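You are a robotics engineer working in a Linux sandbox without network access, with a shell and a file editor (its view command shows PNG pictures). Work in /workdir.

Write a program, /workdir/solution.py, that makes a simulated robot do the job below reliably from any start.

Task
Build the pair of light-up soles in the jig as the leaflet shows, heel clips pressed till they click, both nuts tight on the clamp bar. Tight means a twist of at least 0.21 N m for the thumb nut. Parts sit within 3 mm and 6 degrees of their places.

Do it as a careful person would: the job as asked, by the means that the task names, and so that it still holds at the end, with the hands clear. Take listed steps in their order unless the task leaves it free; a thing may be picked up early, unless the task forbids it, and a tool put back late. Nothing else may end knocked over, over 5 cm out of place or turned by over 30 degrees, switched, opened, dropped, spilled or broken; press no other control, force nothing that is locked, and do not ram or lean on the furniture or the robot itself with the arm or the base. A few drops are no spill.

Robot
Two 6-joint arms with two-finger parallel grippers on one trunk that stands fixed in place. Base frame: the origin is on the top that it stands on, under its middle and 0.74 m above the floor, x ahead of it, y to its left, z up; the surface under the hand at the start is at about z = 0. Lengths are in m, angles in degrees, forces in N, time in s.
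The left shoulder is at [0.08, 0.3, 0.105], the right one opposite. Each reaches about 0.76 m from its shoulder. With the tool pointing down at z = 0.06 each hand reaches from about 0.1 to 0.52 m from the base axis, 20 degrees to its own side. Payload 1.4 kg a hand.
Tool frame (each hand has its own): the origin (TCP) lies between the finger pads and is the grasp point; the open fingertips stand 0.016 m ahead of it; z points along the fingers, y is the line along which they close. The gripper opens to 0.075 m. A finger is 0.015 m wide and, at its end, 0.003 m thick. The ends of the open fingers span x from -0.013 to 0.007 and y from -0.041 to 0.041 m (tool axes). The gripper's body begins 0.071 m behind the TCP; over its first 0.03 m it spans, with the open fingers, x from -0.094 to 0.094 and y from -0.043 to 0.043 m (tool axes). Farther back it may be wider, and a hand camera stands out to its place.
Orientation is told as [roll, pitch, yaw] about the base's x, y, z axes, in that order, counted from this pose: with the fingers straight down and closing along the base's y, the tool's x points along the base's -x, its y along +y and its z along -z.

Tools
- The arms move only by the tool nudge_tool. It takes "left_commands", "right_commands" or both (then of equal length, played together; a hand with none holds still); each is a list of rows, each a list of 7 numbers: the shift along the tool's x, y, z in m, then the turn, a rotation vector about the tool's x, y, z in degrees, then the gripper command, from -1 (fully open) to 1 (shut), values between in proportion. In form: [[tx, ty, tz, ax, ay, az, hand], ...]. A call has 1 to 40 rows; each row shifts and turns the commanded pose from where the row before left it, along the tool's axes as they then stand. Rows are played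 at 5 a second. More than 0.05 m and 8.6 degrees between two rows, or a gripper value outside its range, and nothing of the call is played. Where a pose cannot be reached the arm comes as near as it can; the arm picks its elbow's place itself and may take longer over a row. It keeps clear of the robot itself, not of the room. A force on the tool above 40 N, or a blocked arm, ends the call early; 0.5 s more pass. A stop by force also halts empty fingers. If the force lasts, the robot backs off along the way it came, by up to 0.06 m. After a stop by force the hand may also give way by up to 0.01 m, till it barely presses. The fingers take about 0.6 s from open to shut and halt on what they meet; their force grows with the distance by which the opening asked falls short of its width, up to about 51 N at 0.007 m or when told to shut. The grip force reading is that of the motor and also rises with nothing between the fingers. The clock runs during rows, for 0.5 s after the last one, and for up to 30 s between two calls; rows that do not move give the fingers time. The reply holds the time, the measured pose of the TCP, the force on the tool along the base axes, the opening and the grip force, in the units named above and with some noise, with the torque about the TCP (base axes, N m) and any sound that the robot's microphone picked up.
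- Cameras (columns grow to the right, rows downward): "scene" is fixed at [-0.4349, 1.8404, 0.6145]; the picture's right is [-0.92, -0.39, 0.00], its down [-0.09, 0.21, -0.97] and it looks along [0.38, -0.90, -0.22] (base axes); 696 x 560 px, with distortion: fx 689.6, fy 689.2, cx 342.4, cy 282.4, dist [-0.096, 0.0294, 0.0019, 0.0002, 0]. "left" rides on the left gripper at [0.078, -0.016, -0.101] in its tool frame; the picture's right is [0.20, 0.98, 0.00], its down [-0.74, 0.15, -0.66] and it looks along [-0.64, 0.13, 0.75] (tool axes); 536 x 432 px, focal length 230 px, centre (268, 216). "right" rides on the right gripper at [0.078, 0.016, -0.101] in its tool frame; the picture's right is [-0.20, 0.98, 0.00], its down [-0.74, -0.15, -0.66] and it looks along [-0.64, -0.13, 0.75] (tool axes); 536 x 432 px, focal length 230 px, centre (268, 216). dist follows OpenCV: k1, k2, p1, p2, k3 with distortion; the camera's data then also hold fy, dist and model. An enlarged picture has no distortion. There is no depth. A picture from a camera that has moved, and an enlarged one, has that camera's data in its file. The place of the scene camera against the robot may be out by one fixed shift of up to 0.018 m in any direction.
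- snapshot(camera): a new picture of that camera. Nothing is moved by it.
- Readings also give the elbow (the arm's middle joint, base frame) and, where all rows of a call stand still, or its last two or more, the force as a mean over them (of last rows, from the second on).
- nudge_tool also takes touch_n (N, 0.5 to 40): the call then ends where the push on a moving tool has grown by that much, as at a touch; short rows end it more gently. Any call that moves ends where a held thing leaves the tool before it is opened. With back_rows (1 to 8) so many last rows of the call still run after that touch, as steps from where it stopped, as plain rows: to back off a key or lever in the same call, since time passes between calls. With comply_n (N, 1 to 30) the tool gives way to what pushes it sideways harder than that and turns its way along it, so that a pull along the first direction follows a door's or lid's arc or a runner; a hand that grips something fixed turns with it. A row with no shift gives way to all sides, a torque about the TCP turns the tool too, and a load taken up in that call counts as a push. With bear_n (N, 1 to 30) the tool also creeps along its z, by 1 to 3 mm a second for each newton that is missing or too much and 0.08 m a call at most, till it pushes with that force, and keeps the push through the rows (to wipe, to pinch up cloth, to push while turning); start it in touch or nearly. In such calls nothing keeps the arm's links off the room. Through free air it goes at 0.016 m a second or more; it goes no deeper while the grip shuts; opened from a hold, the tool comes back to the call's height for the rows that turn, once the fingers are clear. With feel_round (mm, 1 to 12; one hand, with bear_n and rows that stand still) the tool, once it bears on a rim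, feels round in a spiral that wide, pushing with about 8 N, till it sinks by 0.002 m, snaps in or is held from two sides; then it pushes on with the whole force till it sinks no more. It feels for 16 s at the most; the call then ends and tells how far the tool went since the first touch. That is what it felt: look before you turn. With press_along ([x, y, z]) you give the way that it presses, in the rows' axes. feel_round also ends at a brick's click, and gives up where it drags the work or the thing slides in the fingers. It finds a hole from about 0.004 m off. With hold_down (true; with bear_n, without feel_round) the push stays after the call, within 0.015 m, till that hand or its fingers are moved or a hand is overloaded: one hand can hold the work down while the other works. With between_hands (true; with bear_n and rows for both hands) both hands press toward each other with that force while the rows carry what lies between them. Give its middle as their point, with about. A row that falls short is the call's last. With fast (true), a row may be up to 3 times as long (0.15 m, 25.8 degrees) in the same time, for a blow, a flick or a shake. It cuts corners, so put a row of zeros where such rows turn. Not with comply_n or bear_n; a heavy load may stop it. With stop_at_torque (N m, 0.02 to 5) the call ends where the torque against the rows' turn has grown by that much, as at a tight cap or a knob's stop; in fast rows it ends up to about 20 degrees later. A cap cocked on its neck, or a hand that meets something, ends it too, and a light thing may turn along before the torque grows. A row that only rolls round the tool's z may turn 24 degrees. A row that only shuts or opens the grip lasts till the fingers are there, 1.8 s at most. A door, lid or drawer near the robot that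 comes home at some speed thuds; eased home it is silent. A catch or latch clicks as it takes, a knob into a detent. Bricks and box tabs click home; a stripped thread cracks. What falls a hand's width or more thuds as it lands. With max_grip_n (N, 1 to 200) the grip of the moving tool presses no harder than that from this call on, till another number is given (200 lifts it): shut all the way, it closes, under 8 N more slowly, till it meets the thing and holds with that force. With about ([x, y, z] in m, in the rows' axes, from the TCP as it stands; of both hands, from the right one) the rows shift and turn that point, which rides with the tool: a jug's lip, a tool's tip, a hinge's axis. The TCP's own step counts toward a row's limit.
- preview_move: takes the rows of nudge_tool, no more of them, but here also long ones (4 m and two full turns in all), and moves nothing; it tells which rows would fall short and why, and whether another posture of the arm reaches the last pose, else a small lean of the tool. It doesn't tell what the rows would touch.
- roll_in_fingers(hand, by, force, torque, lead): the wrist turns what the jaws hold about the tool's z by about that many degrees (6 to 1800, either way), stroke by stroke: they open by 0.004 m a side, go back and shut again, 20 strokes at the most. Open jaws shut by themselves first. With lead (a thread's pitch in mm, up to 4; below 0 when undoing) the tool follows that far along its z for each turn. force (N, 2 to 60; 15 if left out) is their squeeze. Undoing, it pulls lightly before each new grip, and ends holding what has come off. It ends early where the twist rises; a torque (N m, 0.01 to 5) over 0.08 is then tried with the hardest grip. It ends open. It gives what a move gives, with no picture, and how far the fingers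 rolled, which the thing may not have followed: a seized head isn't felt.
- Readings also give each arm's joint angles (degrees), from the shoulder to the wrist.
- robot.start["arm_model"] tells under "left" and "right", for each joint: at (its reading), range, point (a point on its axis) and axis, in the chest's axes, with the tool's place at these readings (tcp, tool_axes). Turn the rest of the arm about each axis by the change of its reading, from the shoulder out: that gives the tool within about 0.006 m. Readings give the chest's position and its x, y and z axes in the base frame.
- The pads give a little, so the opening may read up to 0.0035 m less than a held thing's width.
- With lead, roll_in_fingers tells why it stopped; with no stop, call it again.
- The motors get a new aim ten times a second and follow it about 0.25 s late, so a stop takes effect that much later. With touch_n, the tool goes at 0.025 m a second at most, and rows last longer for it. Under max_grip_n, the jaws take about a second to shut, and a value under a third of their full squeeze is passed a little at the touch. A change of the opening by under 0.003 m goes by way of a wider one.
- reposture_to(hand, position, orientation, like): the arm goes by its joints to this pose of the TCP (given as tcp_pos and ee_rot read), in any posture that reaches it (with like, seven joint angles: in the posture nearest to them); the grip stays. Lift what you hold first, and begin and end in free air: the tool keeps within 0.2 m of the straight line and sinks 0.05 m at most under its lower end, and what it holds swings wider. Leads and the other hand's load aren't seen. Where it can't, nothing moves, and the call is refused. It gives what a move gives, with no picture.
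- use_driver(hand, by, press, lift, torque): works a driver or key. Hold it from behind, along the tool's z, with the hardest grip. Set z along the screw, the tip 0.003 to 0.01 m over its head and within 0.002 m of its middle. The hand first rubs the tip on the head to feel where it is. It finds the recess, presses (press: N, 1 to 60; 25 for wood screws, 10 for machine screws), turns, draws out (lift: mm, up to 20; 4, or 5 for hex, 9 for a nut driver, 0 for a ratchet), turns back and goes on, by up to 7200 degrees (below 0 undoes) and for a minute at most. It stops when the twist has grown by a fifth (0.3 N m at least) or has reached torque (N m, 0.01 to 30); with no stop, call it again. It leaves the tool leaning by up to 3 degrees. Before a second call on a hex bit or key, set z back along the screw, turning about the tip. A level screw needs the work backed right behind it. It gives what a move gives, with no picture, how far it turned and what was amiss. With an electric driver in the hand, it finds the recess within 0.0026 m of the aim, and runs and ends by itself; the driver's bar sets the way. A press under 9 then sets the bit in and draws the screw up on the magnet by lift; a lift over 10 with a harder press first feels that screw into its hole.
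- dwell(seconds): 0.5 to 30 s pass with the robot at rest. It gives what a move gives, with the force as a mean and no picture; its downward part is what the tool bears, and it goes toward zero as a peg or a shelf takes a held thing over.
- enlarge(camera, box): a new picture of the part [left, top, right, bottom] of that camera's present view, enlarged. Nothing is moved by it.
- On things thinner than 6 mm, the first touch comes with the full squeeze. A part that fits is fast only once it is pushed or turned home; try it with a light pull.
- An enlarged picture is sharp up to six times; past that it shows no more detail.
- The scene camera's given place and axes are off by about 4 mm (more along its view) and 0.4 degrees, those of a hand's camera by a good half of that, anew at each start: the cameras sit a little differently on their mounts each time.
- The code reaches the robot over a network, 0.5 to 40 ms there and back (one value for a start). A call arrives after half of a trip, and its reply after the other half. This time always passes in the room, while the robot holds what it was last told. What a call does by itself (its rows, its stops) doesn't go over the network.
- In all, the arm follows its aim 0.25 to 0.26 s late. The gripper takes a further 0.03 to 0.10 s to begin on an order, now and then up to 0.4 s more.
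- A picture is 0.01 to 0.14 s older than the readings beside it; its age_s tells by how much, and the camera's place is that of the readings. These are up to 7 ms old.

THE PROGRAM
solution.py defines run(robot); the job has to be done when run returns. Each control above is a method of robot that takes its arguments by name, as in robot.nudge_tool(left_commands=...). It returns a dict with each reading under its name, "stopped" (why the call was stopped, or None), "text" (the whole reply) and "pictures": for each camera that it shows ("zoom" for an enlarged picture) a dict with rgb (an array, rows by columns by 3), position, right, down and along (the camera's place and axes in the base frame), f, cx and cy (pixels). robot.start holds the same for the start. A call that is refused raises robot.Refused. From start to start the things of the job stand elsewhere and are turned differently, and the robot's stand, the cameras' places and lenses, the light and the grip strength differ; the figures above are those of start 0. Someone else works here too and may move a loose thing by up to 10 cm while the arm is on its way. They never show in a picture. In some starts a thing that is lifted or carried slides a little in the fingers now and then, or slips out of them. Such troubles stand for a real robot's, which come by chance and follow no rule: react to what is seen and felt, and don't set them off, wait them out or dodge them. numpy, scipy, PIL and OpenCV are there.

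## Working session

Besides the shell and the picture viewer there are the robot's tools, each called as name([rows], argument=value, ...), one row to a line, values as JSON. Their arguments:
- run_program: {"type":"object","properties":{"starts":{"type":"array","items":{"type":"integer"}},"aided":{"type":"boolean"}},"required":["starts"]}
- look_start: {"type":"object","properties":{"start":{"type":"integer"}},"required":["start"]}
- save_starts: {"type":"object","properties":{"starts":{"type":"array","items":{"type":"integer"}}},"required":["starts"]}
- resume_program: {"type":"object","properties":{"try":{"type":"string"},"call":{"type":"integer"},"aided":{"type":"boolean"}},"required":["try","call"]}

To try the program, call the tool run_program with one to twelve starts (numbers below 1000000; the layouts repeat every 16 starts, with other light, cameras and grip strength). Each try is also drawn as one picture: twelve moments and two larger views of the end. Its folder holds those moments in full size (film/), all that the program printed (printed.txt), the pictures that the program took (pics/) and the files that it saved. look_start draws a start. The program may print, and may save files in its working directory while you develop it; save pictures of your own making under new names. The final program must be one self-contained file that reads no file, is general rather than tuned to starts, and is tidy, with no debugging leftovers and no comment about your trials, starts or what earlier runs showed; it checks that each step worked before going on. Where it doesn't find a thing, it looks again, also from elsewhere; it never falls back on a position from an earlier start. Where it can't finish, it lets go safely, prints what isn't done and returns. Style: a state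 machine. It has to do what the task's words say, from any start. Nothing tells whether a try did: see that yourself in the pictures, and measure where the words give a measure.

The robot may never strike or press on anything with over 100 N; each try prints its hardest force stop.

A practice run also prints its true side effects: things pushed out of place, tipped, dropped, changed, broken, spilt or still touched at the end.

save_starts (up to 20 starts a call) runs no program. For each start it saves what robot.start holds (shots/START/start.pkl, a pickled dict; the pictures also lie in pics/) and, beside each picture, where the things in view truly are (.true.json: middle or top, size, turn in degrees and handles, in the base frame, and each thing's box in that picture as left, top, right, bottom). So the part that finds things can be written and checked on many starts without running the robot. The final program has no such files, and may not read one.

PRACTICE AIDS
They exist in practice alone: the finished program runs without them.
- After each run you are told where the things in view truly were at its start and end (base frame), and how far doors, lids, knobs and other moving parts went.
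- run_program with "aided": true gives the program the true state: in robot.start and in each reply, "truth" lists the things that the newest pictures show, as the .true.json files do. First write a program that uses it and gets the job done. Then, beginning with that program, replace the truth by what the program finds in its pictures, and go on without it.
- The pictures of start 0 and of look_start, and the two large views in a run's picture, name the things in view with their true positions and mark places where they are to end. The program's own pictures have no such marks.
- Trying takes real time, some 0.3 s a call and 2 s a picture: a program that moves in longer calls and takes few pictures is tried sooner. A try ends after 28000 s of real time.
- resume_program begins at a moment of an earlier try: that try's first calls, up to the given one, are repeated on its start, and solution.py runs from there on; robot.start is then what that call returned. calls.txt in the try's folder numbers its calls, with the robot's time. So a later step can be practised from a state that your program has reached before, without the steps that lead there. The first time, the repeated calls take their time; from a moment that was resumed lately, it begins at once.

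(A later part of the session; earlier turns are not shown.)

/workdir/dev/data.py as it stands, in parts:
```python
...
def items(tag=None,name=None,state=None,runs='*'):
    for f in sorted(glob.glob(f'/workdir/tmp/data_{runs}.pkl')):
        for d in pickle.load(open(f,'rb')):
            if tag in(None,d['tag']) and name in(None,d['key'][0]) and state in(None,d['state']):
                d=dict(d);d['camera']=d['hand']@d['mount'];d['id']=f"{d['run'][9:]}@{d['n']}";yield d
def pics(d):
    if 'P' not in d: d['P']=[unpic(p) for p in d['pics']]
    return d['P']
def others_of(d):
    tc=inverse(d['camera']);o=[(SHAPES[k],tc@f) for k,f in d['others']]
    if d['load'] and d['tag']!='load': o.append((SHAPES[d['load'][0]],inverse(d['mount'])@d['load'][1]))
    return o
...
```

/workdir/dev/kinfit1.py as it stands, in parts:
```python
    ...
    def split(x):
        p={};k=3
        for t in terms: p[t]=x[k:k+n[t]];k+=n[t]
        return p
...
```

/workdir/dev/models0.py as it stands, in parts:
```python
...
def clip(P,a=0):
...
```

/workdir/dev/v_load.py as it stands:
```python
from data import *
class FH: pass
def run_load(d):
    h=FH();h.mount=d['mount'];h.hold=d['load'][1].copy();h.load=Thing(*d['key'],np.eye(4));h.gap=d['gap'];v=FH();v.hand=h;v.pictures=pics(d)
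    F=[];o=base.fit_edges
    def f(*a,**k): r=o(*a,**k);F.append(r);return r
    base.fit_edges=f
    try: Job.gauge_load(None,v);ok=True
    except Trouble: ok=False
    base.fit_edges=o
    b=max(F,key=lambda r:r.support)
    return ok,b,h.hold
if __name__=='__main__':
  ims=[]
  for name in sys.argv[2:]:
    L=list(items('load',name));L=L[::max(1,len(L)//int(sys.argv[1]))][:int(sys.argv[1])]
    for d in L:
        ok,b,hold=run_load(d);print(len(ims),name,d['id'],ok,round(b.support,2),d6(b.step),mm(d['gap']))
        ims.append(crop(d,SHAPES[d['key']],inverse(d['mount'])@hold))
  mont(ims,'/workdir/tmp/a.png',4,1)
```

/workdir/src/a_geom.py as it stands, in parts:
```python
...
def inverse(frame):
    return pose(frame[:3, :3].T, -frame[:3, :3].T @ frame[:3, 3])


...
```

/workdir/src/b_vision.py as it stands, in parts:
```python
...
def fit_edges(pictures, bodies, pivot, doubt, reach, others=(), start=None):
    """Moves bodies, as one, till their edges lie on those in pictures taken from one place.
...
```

View /workdir/tmp/a.png

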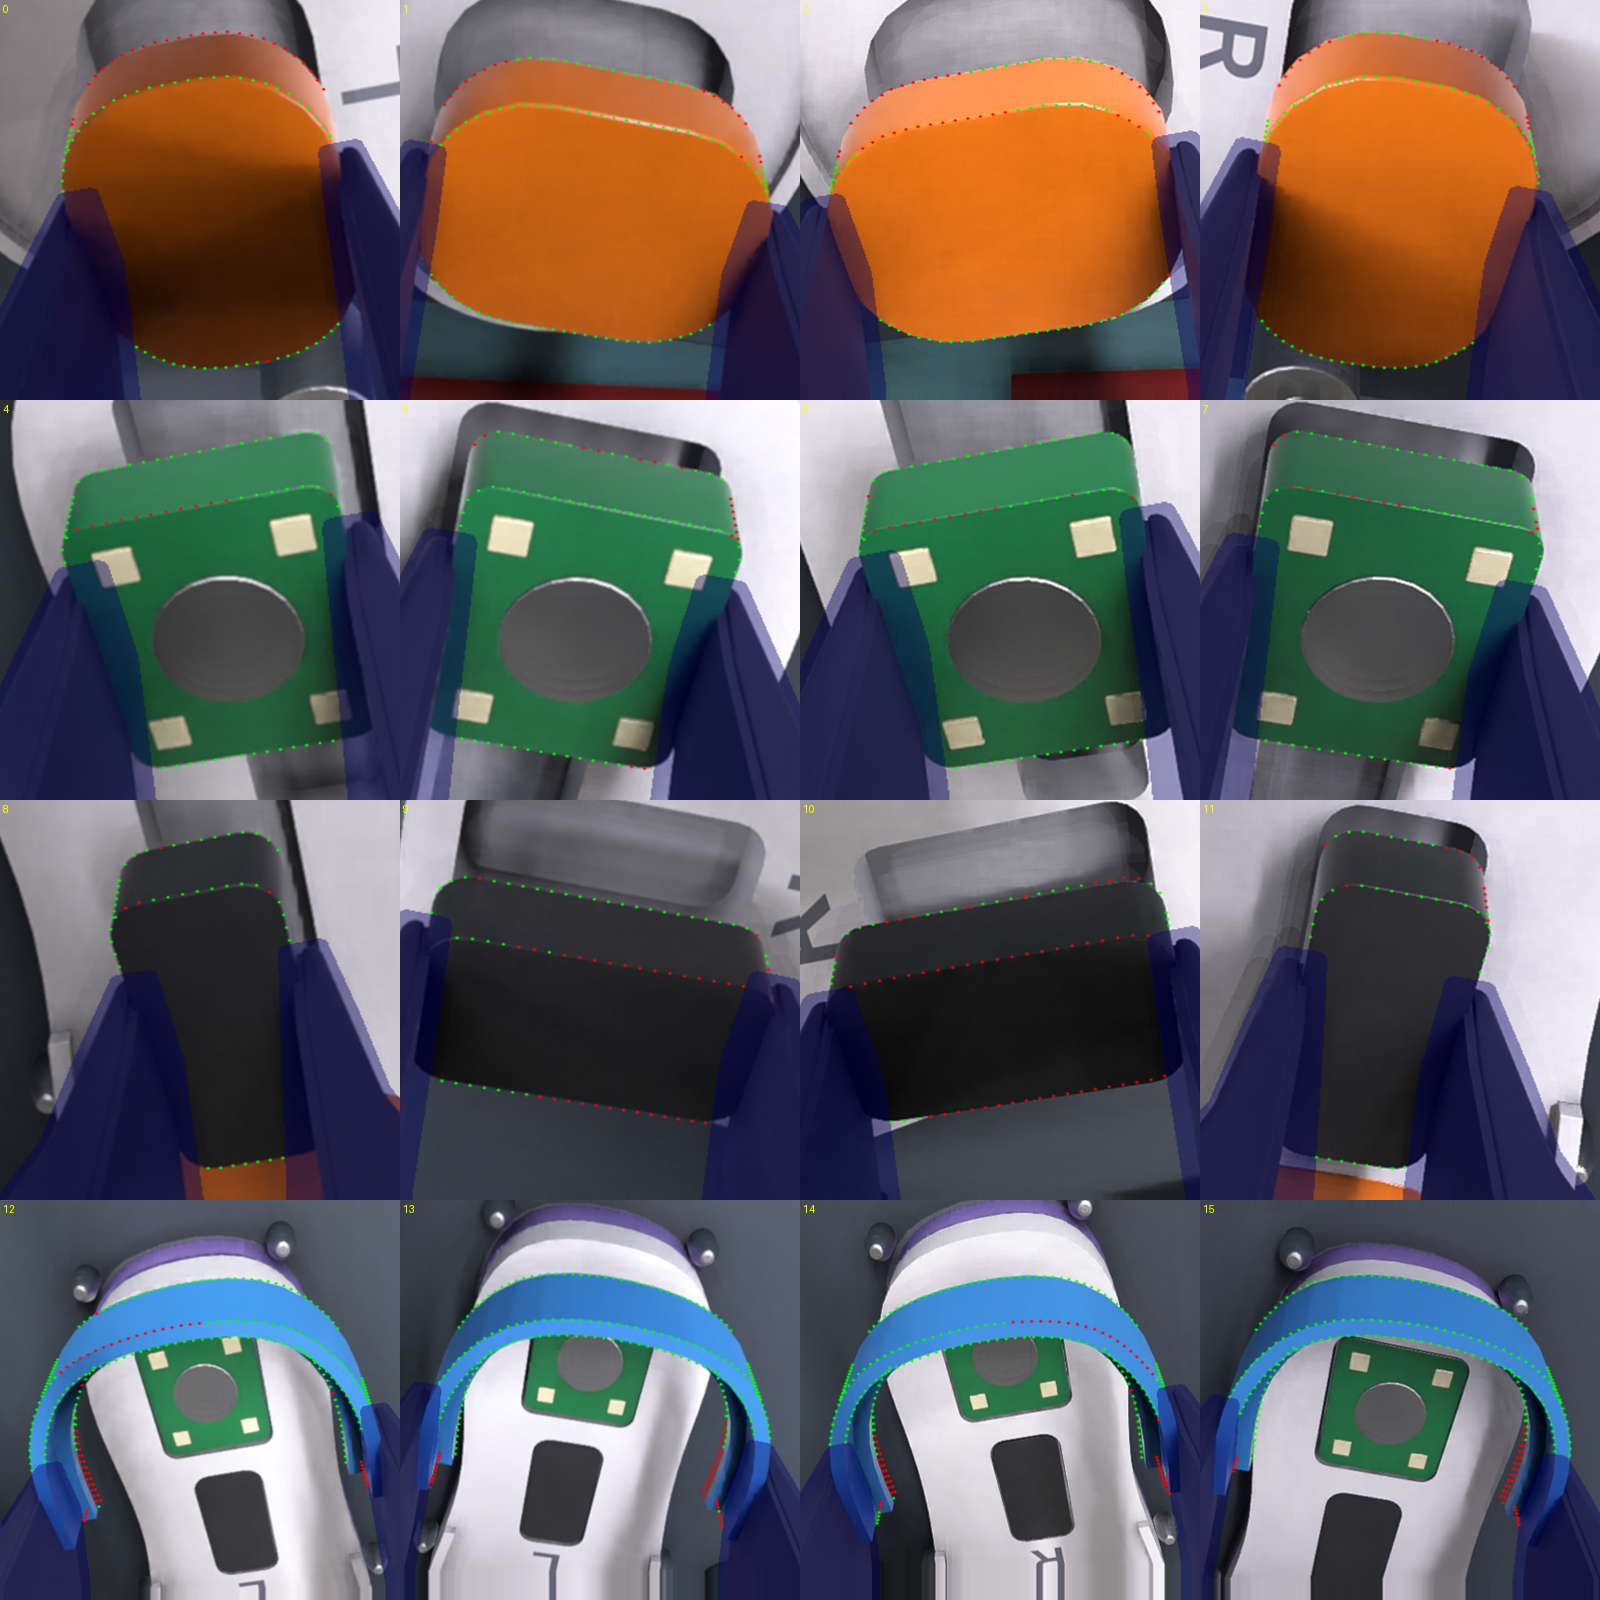

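```bash
cd /workdir; cat > dev/ev.py <<'E'
from v_load import *
import collections
def run_spot(d,reach=5*MM):
    tc=inverse(d['camera']);start=tc@d['frame'];tilt=np.clip(2*d['tilt'],1.5*DEG,4*DEG)
    return fit_edges(pics(d),[(SHAPES[d['key']],start)],start,[10*MM,10*MM,tilt*.15,tilt,tilt,8*DEG],reach)
def run_gauge(d,doubt=None):
    start=inverse(d['camera'])@d['frame']
    return fit_edges(pics(d),[(SHAPES[d['key']],start)],start,np.array(doubt or d['doubt'])*([MM]*3+[DEG]*3),d['reach'],others_of(d))
def one(d):
    if d['tag']=='load': b=run_load(d)[1]
    elif d['tag']=='spot': b=run_spot(d)
    else: b=run_gauge(d)
    return (d['tag'],d['key'][0],d['state'] if d['tag']=='gauge' else '',d.get('doubt',[0]*3)[2]),d['id'],b.support,b.seen,d6(b.step)
if __name__=='__main__':
    import multiprocessing as mp
    sel=sys.argv[1].split(',') if len(sys.argv)>1 else None
    L=[d for d in items() if sel is None or d['key'][0].split()[-1] in sel]
    L=[d for i,d in enumerate(L) if d['key'][0]!='jig' or i%5==0]
    with mp.Pool(2) as p: R=p.map(one,L,8)
    G=collections.defaultdict(list)
    for k,*r in R: G[k].append(r)
    for k in sorted(G):
        s=np.array([r[1] for r in G[k]]);st=np.array([r[3] for r in G[k]]);w=np.argsort(s)[:2]
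        print(' '.join(map(str,k)).ljust(30),f'n{len(s):3d} sup med {np.median(s):.2f} p10 {np.percentile(s,10):.2f}',' '.join(f'{G[k][i][0]}:{s[i]:.2f}' for i in w),f'| z {np.median(st[:,2]):.1f}±{1.48*np.median(abs(st[:,2]-np.median(st[:,2]))):.1f}')
E
time python dev/ev.py > tmp/ev0; cat tmp/ev0
```

```text
gauge arch shank check 0.4     n 10 sup med 0.68 p10 0.56 37@411:0.54 37@459:0.56 | z 0.1±0.0
gauge arch shank check 4       n 10 sup med 0.95 p10 0.87 35@432:0.85 35@462:0.87 | z 4.4±1.3
gauge gel pad check 0.4        n 10 sup med 0.89 p10 0.87 37@339:0.84 43@407:0.87 | z -0.5±0.1
gauge gel pad check 4          n 10 sup med 0.96 p10 0.93 54@392:0.91 43@407:0.93 | z -1.5±0.3
gauge heel clip check 0.4      n  8 sup med 0.87 p10 0.86 35@501:0.85 54@546:0.87 | z -0.1±0.0
gauge heel clip check 4        n  8 sup med 0.91 p10 0.89 54@546:0.88 35@501:0.89 | z -0.2±0.1
gauge jig check 1.5            n 11 sup med 0.90 p10 0.87 48@169:0.83 35@359:0.87 | z -0.0±0.3
gauge jig fit 1.5              n 28 sup med 0.93 p10 0.87 37@371:0.86 43@214:0.86 | z -0.1±0.2
gauge jig insert 1.5           n  3 sup med 0.89 p10 0.89 35@338:0.89 54@460:0.89 | z -0.1±0.1
gauge light module check 0.4   n 10 sup med 0.98 p10 0.92 37@265:0.82 35@265:0.93 | z -0.2±0.0
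gauge light module check 4     n 10 sup med 0.97 p10 0.92 37@265:0.82 35@265:0.93 | z -0.4±0.4
gauge midsole check 0.4        n 64 sup med 0.99 p10 0.67 48@219:0.53 48@219:0.53 | z 0.3±0.2
gauge midsole check 4          n 13 sup med 0.99 p10 0.66 48@219:0.60 33@196:0.66 | z 0.4±0.4
gauge midsole fit 0.4          n 88 sup med 0.98 p10 0.28 42@674:0.18 43@652:0.20 | z 0.2±0.1
gauge midsole insert 0.4       n  6 sup med 0.94 p10 0.89 35@348:0.86 35@338:0.92 | z 0.2±0.1
gauge outsole check 0.4        n 28 sup med 1.00 p10 0.99 35@165:0.99 35@165:0.99 | z 0.1±0.1
gauge outsole check 4          n 14 sup med 1.00 p10 0.99 35@165:0.99 48@140:0.99 | z 0.1±0.1
load arch shank  0             n 24 sup med 0.76 p10 0.54 37@426:0.42 42@469:0.47 | z -0.2±0.3
load gel pad  0                n 24 sup med 0.65 p10 0.62 35@370:0.55 42@396:0.58 | z -0.5±0.7
load heel clip  0              n 17 sup med 0.74 p10 0.69 35@516:0.66 42@582:0.69 | z -0.1±0.4
load insole  0                 n 11 sup med 0.94 p10 0.86 42@694:0.85 42@650:0.86 | z 0.0±0.2
load light module  0           n 20 sup med 0.84 p10 0.72 42@324:0.69 35@282:0.70 | z -0.6±0.6
load midsole  0                n 29 sup med 0.98 p10 0.96 37@206:0.95 54@213:0.96 | z -0.0±0.1
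load outsole  0                n 28 sup med 0.98 p10 0.96 35@122:0.96 35@125:0.96 | z 0.0±0.0
spot arch shank  0             n 14 sup med 0.91 p10 0.86 37@436:0.81 35@435:0.85 | z -1.1±0.4
spot gel pad  0                n 16 sup med 0.87 p10 0.75 35@319:0.70 37@314:0.73 | z -1.1±0.8
spot heel clip  0              n 32 sup med 0.56 p10 0.48 43@536:0.23 43@592:0.47 | z -4.5±3.3
spot insole  0                 n 15 sup med 1.00 p10 0.76 42@685:0.69 42@662:0.75 | z 0.5±0.5
spot light module  0           n 20 sup med 0.98 p10 0.92 33@227:0.54 43@318:0.82 | z -1.3±0.7
spot midsole  0                n 16 sup med 1.00 p10 1.00 35@195:0.98 33@168:1.00 | z -0.3±0.4
spot outsole  0                n 16 sup med 1.00 p10 1.00 43@140:0.12 35@142:1.00 | z -0.2±0.2
real	0m35.176s
user	1m6.049s
sys	0m1.245s
```

```bash
cd /workdir; ls; ls src dev; wc -l src/*.py; cat solution.py
```

```text
bak
dev
pics
runs
shots
solution.py
src
start0
tmp
dev:
__pycache__
an_fric.py
ba.py
ba_jig.py
ba_jig2.py
ba_parts.py
base.py
boot_jig.py
boot_parts.py
colstat.py
data.py
devrun.py
ed.py
ev.py
exp.py
explore.py
fing0.py
fing1.py
harvest.py
ins.py
jobrun.py
kin.py
kinfit0.py
kinfit1.py
kinfit2.py
layouts.py
leaf.py
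ls_truth.py
models0.py
mont.py
off.py
rect.py
showlog.py
sm.sh
st.py
t_arm.py
t_cal0.py
t_cal1.py
t_j.py
t_lean.py
t_map.py
t_map2.py
t_miss.py
t_plan.py
t_reach.py
t_sag.py
t_small.py
t_survey.py
t_sv.py
t_sv2.py
t_sv3.py
t_sv4.py
t_why.py
t_x.py
v_load.py

src:
a_geom.py
b_vision.py
c_models.py
d_arm.py
e_hand.py
f_scene.py
g_bench.py
h_plan.py
i_job.py
  116 src/a_geom.py
  404 src/b_vision.py
  155 src/c_models.py
  179 src/d_arm.py
  262 src/e_hand.py
  146 src/f_scene.py
   97 src/g_bench.py
  197 src/h_plan.py
  496 src/i_job.py
 2052 total
import sys
sys.path.insert(0,'/workdir/dev')
from jobrun import *
base.TIGHT=0.9
base.MOST_TRIES=8
def run(robot):
    drive(robot)
```

```bash
cd /workdir; cat src/a*.py src/b*.py
```

```text
"""Builds a pair of light-up soles in the jig, in the order that the leaflet shows.

The hand cameras do the measuring: the edges of known shapes are fitted to the pictures. That
tells where a loose part lies, how it sits in the fingers and where the hand truly is over the
jig. A state machine takes each part from the bench to its place and checks every step.
"""
import collections
import copy
import functools
import itertools

import cv2
import numpy as np
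from scipy.interpolate import CubicSpline
from scipy.linalg import block_diag
from scipy.spatial.transform import Rotation

MM = 0.001
DEG = np.pi / 180
HANDS = ("left", "right")
UP = np.array([0.0, 0.0, 1.0])
TOOL_DOWN = np.diag([-1.0, 1.0, -1.0])


# ------------------------------------------------------------------------------------ geometry

def turn(vector):
    return cv2.Rodrigues(np.array(vector, float))[0]


def turn_vector(matrix):
    return Rotation.from_matrix(matrix[:3, :3]).as_rotvec()


def pose(rotation=None, position=(0, 0, 0)):
    result = np.eye(4)
    if rotation is not None:
        result[:3, :3] = rotation
    result[:3, 3] = position
    return result


def flat_pose(x, y, z=0.0, yaw=0.0):
    return pose(turn([0, 0, yaw]), (x, y, z))


def inverse(frame):
    return pose(frame[:3, :3].T, -frame[:3, :3].T @ frame[:3, 3])


def apply(frame, points):
    return np.asarray(points) @ frame[:3, :3].T + frame[:3, 3]


def shifted(frame, offset):
    return pose(frame[:3, :3], frame[:3, 3] + offset)


def yaw_of(frame):
    return np.arctan2(frame[1, 0], frame[0, 0])


def tilt_of(frame):
    return np.arccos(np.clip(abs(frame[2, 2]), 0, 1))


def wrap(angle, period=2 * np.pi):
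    return (angle + period / 2) % period - period / 2


def unit(vectors):
    return vectors / np.maximum(np.linalg.norm(vectors, axis=-1, keepdims=True), 1e-12)


def nearest_rotation(matrix):
    left, _, right = np.linalg.svd(np.asarray(matrix, float))
    return left @ right


def difference(start, end):
    """Shift and turn, along the common axes, that lead from one pose to another."""
    return np.r_[end[:3, 3] - start[:3, 3], turn_vector(end[:3, :3] @ start[:3, :3].T)]


def moved(frame, step):
    return pose(turn(step[3:]) @ frame[:3, :3], frame[:3, 3] + step[:3])


def smooth_loop(points, count):
    points = np.vstack([points, points[:1]]).astype(float)
    length = np.r_[0, np.cumsum(np.linalg.norm(np.diff(points, axis=0), axis=1))]
    return CubicSpline(length, points, bc_type="periodic")(np.arange(count) * length[-1] / count)


def inset(loop, distance):
    """Moves an anticlockwise loop inward."""
    along = unit(np.roll(loop, -1, 0) - np.roll(loop, 1, 0))
    return loop + np.c_[-along[:, 1], along[:, 0]] * np.reshape(distance, (-1, 1))


def rounded_box(length, width, radius, centre=(0, 0), steps=6):
    corners = []
    for quarter, (sx, sy) in enumerate([(1, 1), (-1, 1), (-1, -1), (1, -1)]):
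        angle = (quarter + np.linspace(0, 1, steps + 1)) * np.pi / 2
        middle = [sx * (length / 2 - radius), sy * (width / 2 - radius)]
        corners.append(middle + radius * np.c_[np.cos(angle), np.sin(angle)])
    return np.vstack(corners) + centre


def circle(diameter, centre=(0, 0), steps=24):
    angle = np.arange(steps) * 2 * np.pi / steps
    return diameter / 2 * np.c_[np.cos(angle), np.sin(angle)] + centre


def mirrored(loop, sign):
    return loop if sign > 0 else (loop * [1, -1])[::-1]


# -------------------------------------------------------------------------------------- shapes

TOP, FOOT, LIGHT_PAINT, DARK_PAINT, SHINY = range(5)
COLOURS = ("bench", "slate", "lilac", "white", "green", "black", "orange", "blue", "pink", "red",
           "gold", "brass", "steel")


class Solid:
    """Height maps of the top and the underside of a body, for testing lines of sight."""
    CELL = 0.5

    def __init__(self, layers):
        points = np.vstack([loop for loop, _, _ in layers])
        self.low = np.r_[points.min(0) - 1, min(layer[1] for layer in layers)]
        self.high = np.r_[points.max(0) + 1, max(layer[2] for layer in layers)]
        size = np.ceil((self.high - self.low)[:2] / self.CELL).astype(int) + 1
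        self.bottom = np.full(size[::-1], 1.0, np.float32)
        self.top = np.zeros(size[::-1], np.float32)
        for loop, bottom, top in layers:
            corners = [np.round((loop - self.low[:2]) / self.CELL * 16).astype(np.int32)]
            cv2.fillPoly(self.bottom, corners, float(bottom), shift=4)
            cv2.fillPoly(self.top, corners, float(top), shift=4)
        empty = cv2.dilate((self.top <= self.bottom).astype(np.uint8), np.ones((3, 3))) > 0
        self.top = cv2.erode(self.top, np.ones((3, 3)))
        self.top[empty] = -1

    def contains(self, points):
        cell = np.round((points[..., :2] - self.low[:2]) / self.CELL).astype(int)
        col = np.clip(cell[..., 0], 0, self.top.shape[1] - 1)
        row = np.clip(cell[..., 1], 0, self.top.shape[0] - 1)
        return (points[..., 2] > self.bottom[row, col]) & (points[..., 2] < self.top[row, col])

    def hides(self, points, eye):
        ray = eye - points
        ray[np.abs(ray) < 1e-6] = 1e-6
        first, second = (self.low - points) / ray, (self.high - points) / ray
        enter = np.maximum(np.minimum(first, second).max(1), 0.5 / np.linalg.norm(ray, axis=1))
        leave = np.minimum(np.maximum(first, second).min(1), 1)
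        hit = enter < leave
        along = enter[hit, None] + (leave - enter)[hit, None] * np.linspace(0.01, 0.99, 28)
        hit[hit] = self.contains(points[hit, None] + along[..., None] * ray[hit, None]).any(1)
        return hit


class Shape:
    """A body as a camera sees it: points along its edges. It is described in millimetres.

    Each row of `edges` holds a point, the tangent, the direction into the face of known colour,
    the kind of edge, the colour and the length of edge that the point stands for.
    """

    def __init__(self, colour, outline, height, spacing=2.0):
        self.colour, self.outline, self.spacing = colour, outline, spacing
        self.height, self.radius = height * MM, np.linalg.norm(outline, axis=1).max() * MM
        self.edges = np.zeros((0, 12))
        self.walls, self.solids, self.layers = [], [], []
        self.roughness = 0.2 * MM

    def edge(self, loop, z, kind=TOP, colour=None, closed=True):
        """Adds a level edge; its face lies to the left of the way in which it runs."""
        ends = np.vstack([loop, loop[:1]]) if closed else np.asarray(loop)
        length = np.r_[0, np.cumsum(np.linalg.norm(np.diff(ends, axis=0), axis=1))]
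        count = max(3, int(round(length[-1] / self.spacing)))
        at = (np.arange(count) + 0.5) * length[-1] / count

        def point(offset):
            return np.c_[np.interp(at + offset, length, ends[:, 0]),
                         np.interp(at + offset, length, ends[:, 1])]

        tangent = np.c_[unit(point(0.3) - point(-0.3)), np.zeros(count)]
        inward = np.tile(UP, (count, 1)) if kind == FOOT else np.cross(UP, tangent)
        tags = [kind, COLOURS.index(colour or self.colour), length[-1] / count]
        rows = np.c_[point(0), np.full(count, z), tangent, inward, np.tile(tags, (count, 1))]
        self.edges = np.vstack([self.edges, rows])

    def line(self, start, end, inward):
        """Adds a straight edge in any direction."""
        count = max(2, int(np.linalg.norm(end - start) / self.spacing))
        tags = [*unit(end - start), *inward, TOP, COLOURS.index(self.colour), self.spacing]
        self.edges = np.vstack([self.edges, [[*(start + share * (end - start)), *tags]
                                             for share in np.linspace(0.15, 0.8, count)]])

    def wall(self, loop, bottom, top, colour=None, closed=True):
        """Adds an upright wall, whose outline depends on where it is seen from."""
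        self.walls.append((loop, bottom, top, COLOURS.index(colour or self.colour), closed))

    def block(self, loop, bottom, top):
        self.edge(loop, top)
        self.edge(loop, bottom, FOOT)
        self.wall(loop, bottom, top)

    def solid(self, *layers):
        """Adds matter from layers (loop, underside, top), later ones drawn over earlier ones."""
        self.layers += layers
        self.solids.append(Solid(layers))

    def edges_seen_from(self, eye):
        edges = self.edges
        outward = np.cross(edges[:, 3:6], UP)
        facing = np.sum(outward * unit(eye - edges[:, :3]), 1)
        rows = [edges[np.where(edges[:, 9] == FOOT, facing > 0.12, eye[2] > edges[:, 2])]]
        for loop, bottom, top, colour, closed in self.walls:
            along = unit(np.roll(loop, -1, 0) - loop)
            front = np.sum(np.c_[along[:, 1], -along[:, 0]] * (eye[:2] - loop), 1) > 0
            for i in np.flatnonzero(front != np.roll(front, 1)):
                before = along[i - 1]
                convex = before[0] * along[i, 1] - before[1] * along[i, 0] > 0
                if convex and (closed or 0 < i < len(loop) - 1):
                    inward = along[i] if front[i] else -before
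                    inward = unit(inward + 0.5 * np.array([-along[i, 1], along[i, 0]]))
                    count = max(2, int((top - bottom) / self.spacing))
                    heights = bottom + (top - bottom) * np.linspace(0.15, 0.85, count)
                    rows.append([[*loop[i], z, *UP, *inward, 0, FOOT, colour, self.spacing]
                                 for z in heights])
        return np.vstack(rows)


# -------------------------------------------------------------------------------------- vision

BENCH_CHROMA = np.array([-0.38, 0.08])


def ramp(values, low, high):
    return np.clip((values - low) / (high - low), 0, 1)


def chroma(rgb):
    logs = np.log(np.maximum(rgb, 0) + 6.0)
    return logs[..., 0] - logs[..., 1], logs[..., 2] - logs[..., 1]


def bench_colour(rgb):
    """The colour of the bench top in a picture; None if too little of it shows."""
    pixels = cv2.blur(rgb, (3, 3))[::3, ::3].reshape(-1, 3).astype(np.float32)
    tints = np.stack(chroma(pixels), 1)
    centre = BENCH_CHROMA
    for radius in (0.16, 0.12, 0.09, 0.07):
        near = np.linalg.norm(tints - centre, axis=1) < radius
        if near.sum() < 400:
            return None
        centre = np.median(tints[near], 0)
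    return np.median(pixels[near], 0)


def likeness(colour, rgb, bench):
    """How much pixels look like the named colour (0 to 1), given the colour of the bench."""
    cast = (np.array(chroma(bench)) - BENCH_CHROMA).tolist()
    red, blue = chroma(rgb)
    red, blue = red - cast[0], blue - cast[1]
    light = rgb[..., 1] / float(bench[1])
    grey = (ramp(red, -0.27, -0.19) * ramp(red, 0.16, 0.08)
            * ramp(blue, 0.30, 0.22) * ramp(blue, -0.25, -0.12))
    if colour == "bench":
        return (ramp(red, -0.2, -0.28) * ramp(red, -0.75, -0.6)
                * ramp(blue, -0.12, -0.03) * ramp(blue, 0.3, 0.2))
    if colour == "slate":
        return grey * ramp(light, 1.3, 1.0)
    if colour == "white":
        return grey * ramp(light, 0.45, 0.8)
    if colour == "black":
        return ramp(light, 0.7, 0.5) * np.maximum(grey, ramp(light, 0.3, 0.2))
    if colour == "steel":
        return ramp(red, -0.3, -0.2) * ramp(red, 0.35, 0.2) * ramp(blue, -0.4, -0.2)
    if colour == "lilac":
        return ramp(blue, 0.16, 0.3) * ramp(red, -0.25, -0.1)
    if colour == "green":
        return ramp(blue, -0.08, -0.2) * ramp(red, -0.3, -0.45)
    if colour == "blue":
        return ramp(blue, 0.2, 0.32) * ramp(red, -0.25, -0.42)
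    if colour == "pink":
        return (ramp(red, 0.04, 0.13) * ramp(red, 0.75, 0.6)
                * ramp(blue, -0.08, 0.02) * ramp(blue - red, 0.2, 0.1))
    if colour == "red":
        return ramp(red, 0.4, 0.6) * ramp(blue, -0.45, -0.3)
    if colour == "orange":
        return ramp(blue, -0.3, -0.5) * ramp(red, 0.33, 0.43)
    brass = ramp(blue, -0.25, -0.5)
    return brass if colour == "brass" else brass * ramp(red, 0.48, 0.38) * ramp(red, -0.45, -0.3)


class Picture:
    """A camera's picture; `free` marks the pixels that the gripper does not cover."""

    def __init__(self, shot, bench):
        self.rgb = shot["rgb"]
        self.focal = shot["f"]
        self.centre = np.array([shot["cx"], shot["cy"]]) - 0.5
        self.size = np.array(self.rgb.shape[1::-1])
        self.bench = bench
        self.free = np.ones(self.rgb.shape[:2], np.uint8)

    def mask(self, colour):
        smooth = cv2.GaussianBlur(self.rgb.astype(np.float32), (0, 0), 0.6)
        return likeness(colour, smooth, self.bench) > 0.5

    def bare(self):
        return self.mask("bench")

    def project(self, points):
        return self.focal * points[..., :2] / np.maximum(points[..., 2:], 1e-3) + self.centre

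    def rays(self, pixels):
        flat = (np.asarray(pixels, float) - self.centre) / self.focal
        return np.concatenate([flat, np.ones_like(flat[..., :1])], -1)

    def shows(self, pixels, margin=2):
        inside = ((pixels > margin) & (pixels < self.size - 1 - margin)).all(-1)
        cell = np.clip(pixels.round(), 0, self.size - 1).astype(int)
        return inside & (self.free[cell[..., 1], cell[..., 0]] > 0)

    def sample(self, pixels):
        return cv2.remap(self.rgb.astype(np.float32), pixels.astype(np.float32), None,
                         cv2.INTER_LINEAR, borderMode=cv2.BORDER_REPLICATE)

    def cover(self, points, margin):
        hull = cv2.convexHull(self.project(points).round().clip(-9000, 9000).astype(np.int32))
        cv2.fillConvexPoly(self.free, hull, 0)
        cv2.polylines(self.free, [hull], True, 0, max(1, int(2 * margin * self.focal)))

    def match_edges(self, edges, reach):
        """Looks across each edge for the step in colour that belongs to it.

        Gives the pixel that was found, the direction of the search and the strength of the find.
        """
        pixel = self.project(edges[:, :3])
        along = unit(self.project(edges[:, :3] + 1e-4 * edges[:, 3:6]) - pixel)
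        across = np.c_[along[:, 1], -along[:, 0]]
        inward = self.project(edges[:, :3] + 1e-4 * edges[:, 6:9]) - pixel
        across *= -np.sign(np.sum(across * inward, 1) + 1e-12)[:, None]
        limit = np.clip(reach * self.focal / edges[:, 2], 1.6, 28)
        span = int(np.ceil(limit.max())) + 3
        offsets = np.arange(-span, span + 0.1, 0.5)
        line = pixel[:, None] + offsets[None, :, None] * across[:, None]
        rgb = sum(self.sample(line + side * along[:, None]) for side in (-1.2, 0, 1.2)) / 3
        inner, outer = rgb[:, :-6], rgb[:, 6:]
        slope = rgb[:, 4:-2] - rgb[:, 2:-4]
        steep = np.linalg.norm(slope, axis=2)
        darker = ramp((inner - outer).sum(2) / (inner.sum(2) + 30), 0.0, 0.05)
        score = np.zeros_like(steep)
        for colour in np.unique(edges[:, 10]).astype(int):
            rows = edges[:, 10] == colour
            like = likeness(COLOURS[colour], rgb[rows], self.bench)
            top = (edges[rows, 9] == TOP)[:, None]
            score[rows] = like[:, :-6] * (1 - like[:, 6:] * (1 - darker[rows] * top))
        light, dark = edges[:, 9] == LIGHT_PAINT, edges[:, 9] == DARK_PAINT
        score[light] = darker[light]
        score[dark] = ramp((outer - inner).sum(2) / (outer.sum(2) + 30), 0.0, 0.05)[dark]
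        score[edges[:, 9] == SHINY] = 1
        score *= steep / (steep + 12)
        peak = (steep >= np.roll(steep, 1, 1)) & (steep > np.roll(steep, -1, 1))
        offsets = offsets[3:-3]
        score *= peak & (np.abs(offsets) <= limit[:, None])
        score[:, [0, -1]] = 0
        best = np.argmax(score * np.exp(-0.7 * (offsets / limit[:, None]) ** 2), 1)
        best = best.clip(1, len(offsets) - 2)
        rows = np.arange(len(edges))
        before, at, after = (steep[rows, best + k] for k in (-1, 0, 1))
        fine = np.clip(0.25 * (before - after) / np.minimum(before - 2 * at + after, -1e-6),
                       -0.25, 0.25)
        found = pixel + (offsets[best] + fine)[:, None] * across
        return found, across, score[rows, best] * self.shows(found)


def visible_edges(bodies, others):
    """The edge points of bodies (shape, pose in the camera) that nothing hides, in the camera."""
    rows = []
    for shape, frame in bodies:
        edges = shape.edges_seen_from(inverse(frame)[:3, 3] / MM)
        edges[:, :3] = apply(frame, edges[:, :3] * MM)
        edges[:, 3:6] = edges[:, 3:6] @ frame[:3, :3].T
        edges[:, 6:9] = edges[:, 6:9] @ frame[:3, :3].T
        rows.append(edges)
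    edges = np.vstack(rows)
    edges = edges[(edges[:, 2] > 0.02) & (np.abs(edges[:, :2]).max(1) < 1.3 * edges[:, 2])]
    for shape, frame in list(bodies) + list(others):
        back = inverse(frame)
        for solid in shape.solids:
            edges = edges[~solid.hides(apply(back, edges[:, :3]) / MM, back[:3, 3] / MM)]
    return edges


class Fit:
    """The outcome of `fit_edges`.

    `frame` is where the pivot is seen from the camera; `step` is its shift and turn, in its own
    frame, and `spread` their covariance. `seen` is the length of
    edge in view (mm) and `support` the part of it that was found where it belongs.
    """

    def __init__(self, pivot, step, spread, seen, support):
        self.frame = pivot @ moved(np.eye(4), step)
        self.step, self.spread, self.seen, self.support = step, spread, seen, support


def fit_edges(pictures, bodies, pivot, doubt, reach, others=(), start=None):
    """Moves bodies, as one, till their edges lie on those in pictures taken from one place.

    `doubt` holds the six standard deviations of their pose in the frame `pivot`, `reach` is how
    far off their edges may be at first, and `others` are bodies that may hide them.
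    """
    prior = np.diag(1 / np.square(doubt))
    step = np.zeros(6) if start is None else np.array(start, float)
    to_pivot, weight, seen, support = inverse(pivot), prior, 0.0, 0.0
    pictures = sorted(pictures, key=lambda picture: -picture.focal)
    reaches = [reach]
    while reaches[-1] > 1.2 * MM:
        reaches.append(reaches[-1] * 0.62)
    for reach in reaches + [1.0 * MM]:
        change = pivot @ moved(np.eye(4), step) @ to_pivot
        edges = visible_edges([(shape, change @ frame) for shape, frame in bodies], others)
        matches, seen = [], 0.0
        for picture in pictures:
            mine = picture.shows(picture.project(edges[:, :3]), 4)
            if mine.any():
                found, across, strength = picture.match_edges(edges[mine], reach)
                matches.append(np.c_[
                    apply(to_pivot @ inverse(change), edges[mine, :3]), picture.rays(found)[:, :2],
                    across, strength, edges[mine, 11], np.full(mine.sum(), picture.focal)])
            edges = edges[~mine]
        if not matches:
            return Fit(pivot, step, np.linalg.inv(prior), 0.0, 0.0)
        matches = np.vstack(matches)
        local, ray, across = matches[:, :3], matches[:, 3:5], matches[:, 5:7]
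        strength, length, focal = matches[:, 7:].T
        for _ in range(4):
            turned = local @ turn(step[3:]).T
            point = apply(pivot, turned + step[:3])
            flat = point[:, :2] / point[:, 2:]
            miss = np.sum((ray - flat) * across, 1) * point[:, 2]
            normal = np.c_[across, -np.sum(across * flat, 1)] @ pivot[:3, :3]
            slopes = np.c_[normal, np.cross(turned, normal)]
            noise = np.hypot(bodies[0][0].roughness, 0.3 * point[:, 2] / focal)
            scale = np.maximum(1.5 * noise, 0.4 * reach)
            trust = ramp(strength, 0.08, 0.5) / (1 + (miss / scale) ** 2) ** 2
            weights = trust * length / 8 / np.maximum(noise, 0.25 * reach) ** 2
            weight = prior + slopes.T @ (slopes * weights[:, None])
            step = step + np.linalg.solve(weight, slopes.T @ (weights * miss) - prior @ step)
        seen = length.sum()
        support = length[(strength > 0.15) & (np.abs(miss) < 2.5 * noise)].sum() / seen
    return Fit(pivot, step, np.linalg.inv(weight), seen, support)


def blobs(picture, colour, smallest=12):
    """The patches of a colour: for each its pixels and the share of bench around it."""
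    mask = (picture.mask(colour) & picture.free).astype(np.uint8)
    if colour in ("black", "white", "slate"):
        mask = cv2.morphologyEx(mask, cv2.MORPH_OPEN, np.ones((3, 3)))
    count, labels, stats, _ = cv2.connectedComponentsWithStats(
        cv2.morphologyEx(mask, cv2.MORPH_CLOSE, np.ones((3, 3))))
    for label, (left, top, width, height, area) in enumerate(stats[1:], 1):
        if area >= smallest:
            corner = np.maximum([left - 6, top - 6], 0)
            box = np.s_[corner[1]:top + height + 6, corner[0]:left + width + 6]
            pixels = np.argwhere(labels[box] == label)[:, ::-1].astype(np.int32)
            hull = cv2.fillConvexPoly(np.zeros_like(mask[box]), cv2.convexHull(pixels), 1)
            ring = cv2.dilate(hull, np.ones((11, 11))) > cv2.dilate(hull, np.ones((5, 5)))
            ring &= picture.free[box] > 0
            yield pixels + corner, picture.bare[box][ring].mean() if ring.any() else 0.0


def on_plane(picture, camera, pixels, height):
    """Where the lines of sight through pixels meet a level plane."""
    rays = picture.rays(pixels) @ camera[:3, :3].T
    return camera[:3, 3] + rays * ((height - camera[2, 3]) / np.minimum(rays[..., 2:], -1e-3))


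def plan_view(picture, camera, centre, height, cells, cell):
    """A level plane as seen from above: its colours, which cells show, and where they are."""
    steps = (np.arange(2 * cells + 1) - cells) * cell
    grid = np.stack([*np.meshgrid(centre[0] + steps, centre[1] + steps),
                     np.full((len(steps), len(steps)), height)], -1)
    points = apply(inverse(camera), grid)
    pixels = picture.project(points).clip(-9000, 9000)
    return picture.sample(pixels), picture.shows(pixels, 0) & (points[..., 2] > 0.01), grid


def match_outline(picture, camera, shape, centre, base, leeway, yaws):
    """Slides and turns a shape's silhouette over the picture near a point of a level plane.

    Gives for each yaw the best match as (score up to 1, pose).
    """
    cell = np.clip(shape.radius / 30, 1 * MM, 4 * MM)
    top = base + shape.height
    sweep = (camera[:2, 3] - centre[:2]) * shape.height / (camera[2, 3] - base)
    half = int((shape.radius + np.linalg.norm(sweep)) / cell) + 5
    rgb, shown, grid = plan_view(picture, camera, centre, top, half + int(leeway / cell), cell)
    like = (likeness(shape.colour, rgb, picture.bench) * shown).astype(np.float32)
    inside = (like - likeness("bench", rgb, picture.bench) * shown).astype(np.float32)
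    results = []
    for yaw in yaws:
        outline = shape.outline * MM @ turn([0, 0, yaw])[:2, :2].T
        template = np.zeros((2 * half + 1, 2 * half + 1), np.uint8)
        for share in np.linspace(0, 1, 9):
            corners = ((outline + share * sweep) / cell + half) * 16
            cv2.fillPoly(template, [corners.round().astype(np.int32)], 1, shift=4)
        ring = cv2.dilate(template, np.ones((9, 9))) - template
        scores = (cv2.matchTemplate(inside, template.astype(np.float32), cv2.TM_CCORR)
                  - cv2.matchTemplate(like, ring.astype(np.float32), cv2.TM_CCORR))
        _, score, _, (col, row) = cv2.minMaxLoc(scores / template.sum())
        results.append((score, flat_pose(*grid[row + half, col + half, :2], base, yaw)))
    return results
```

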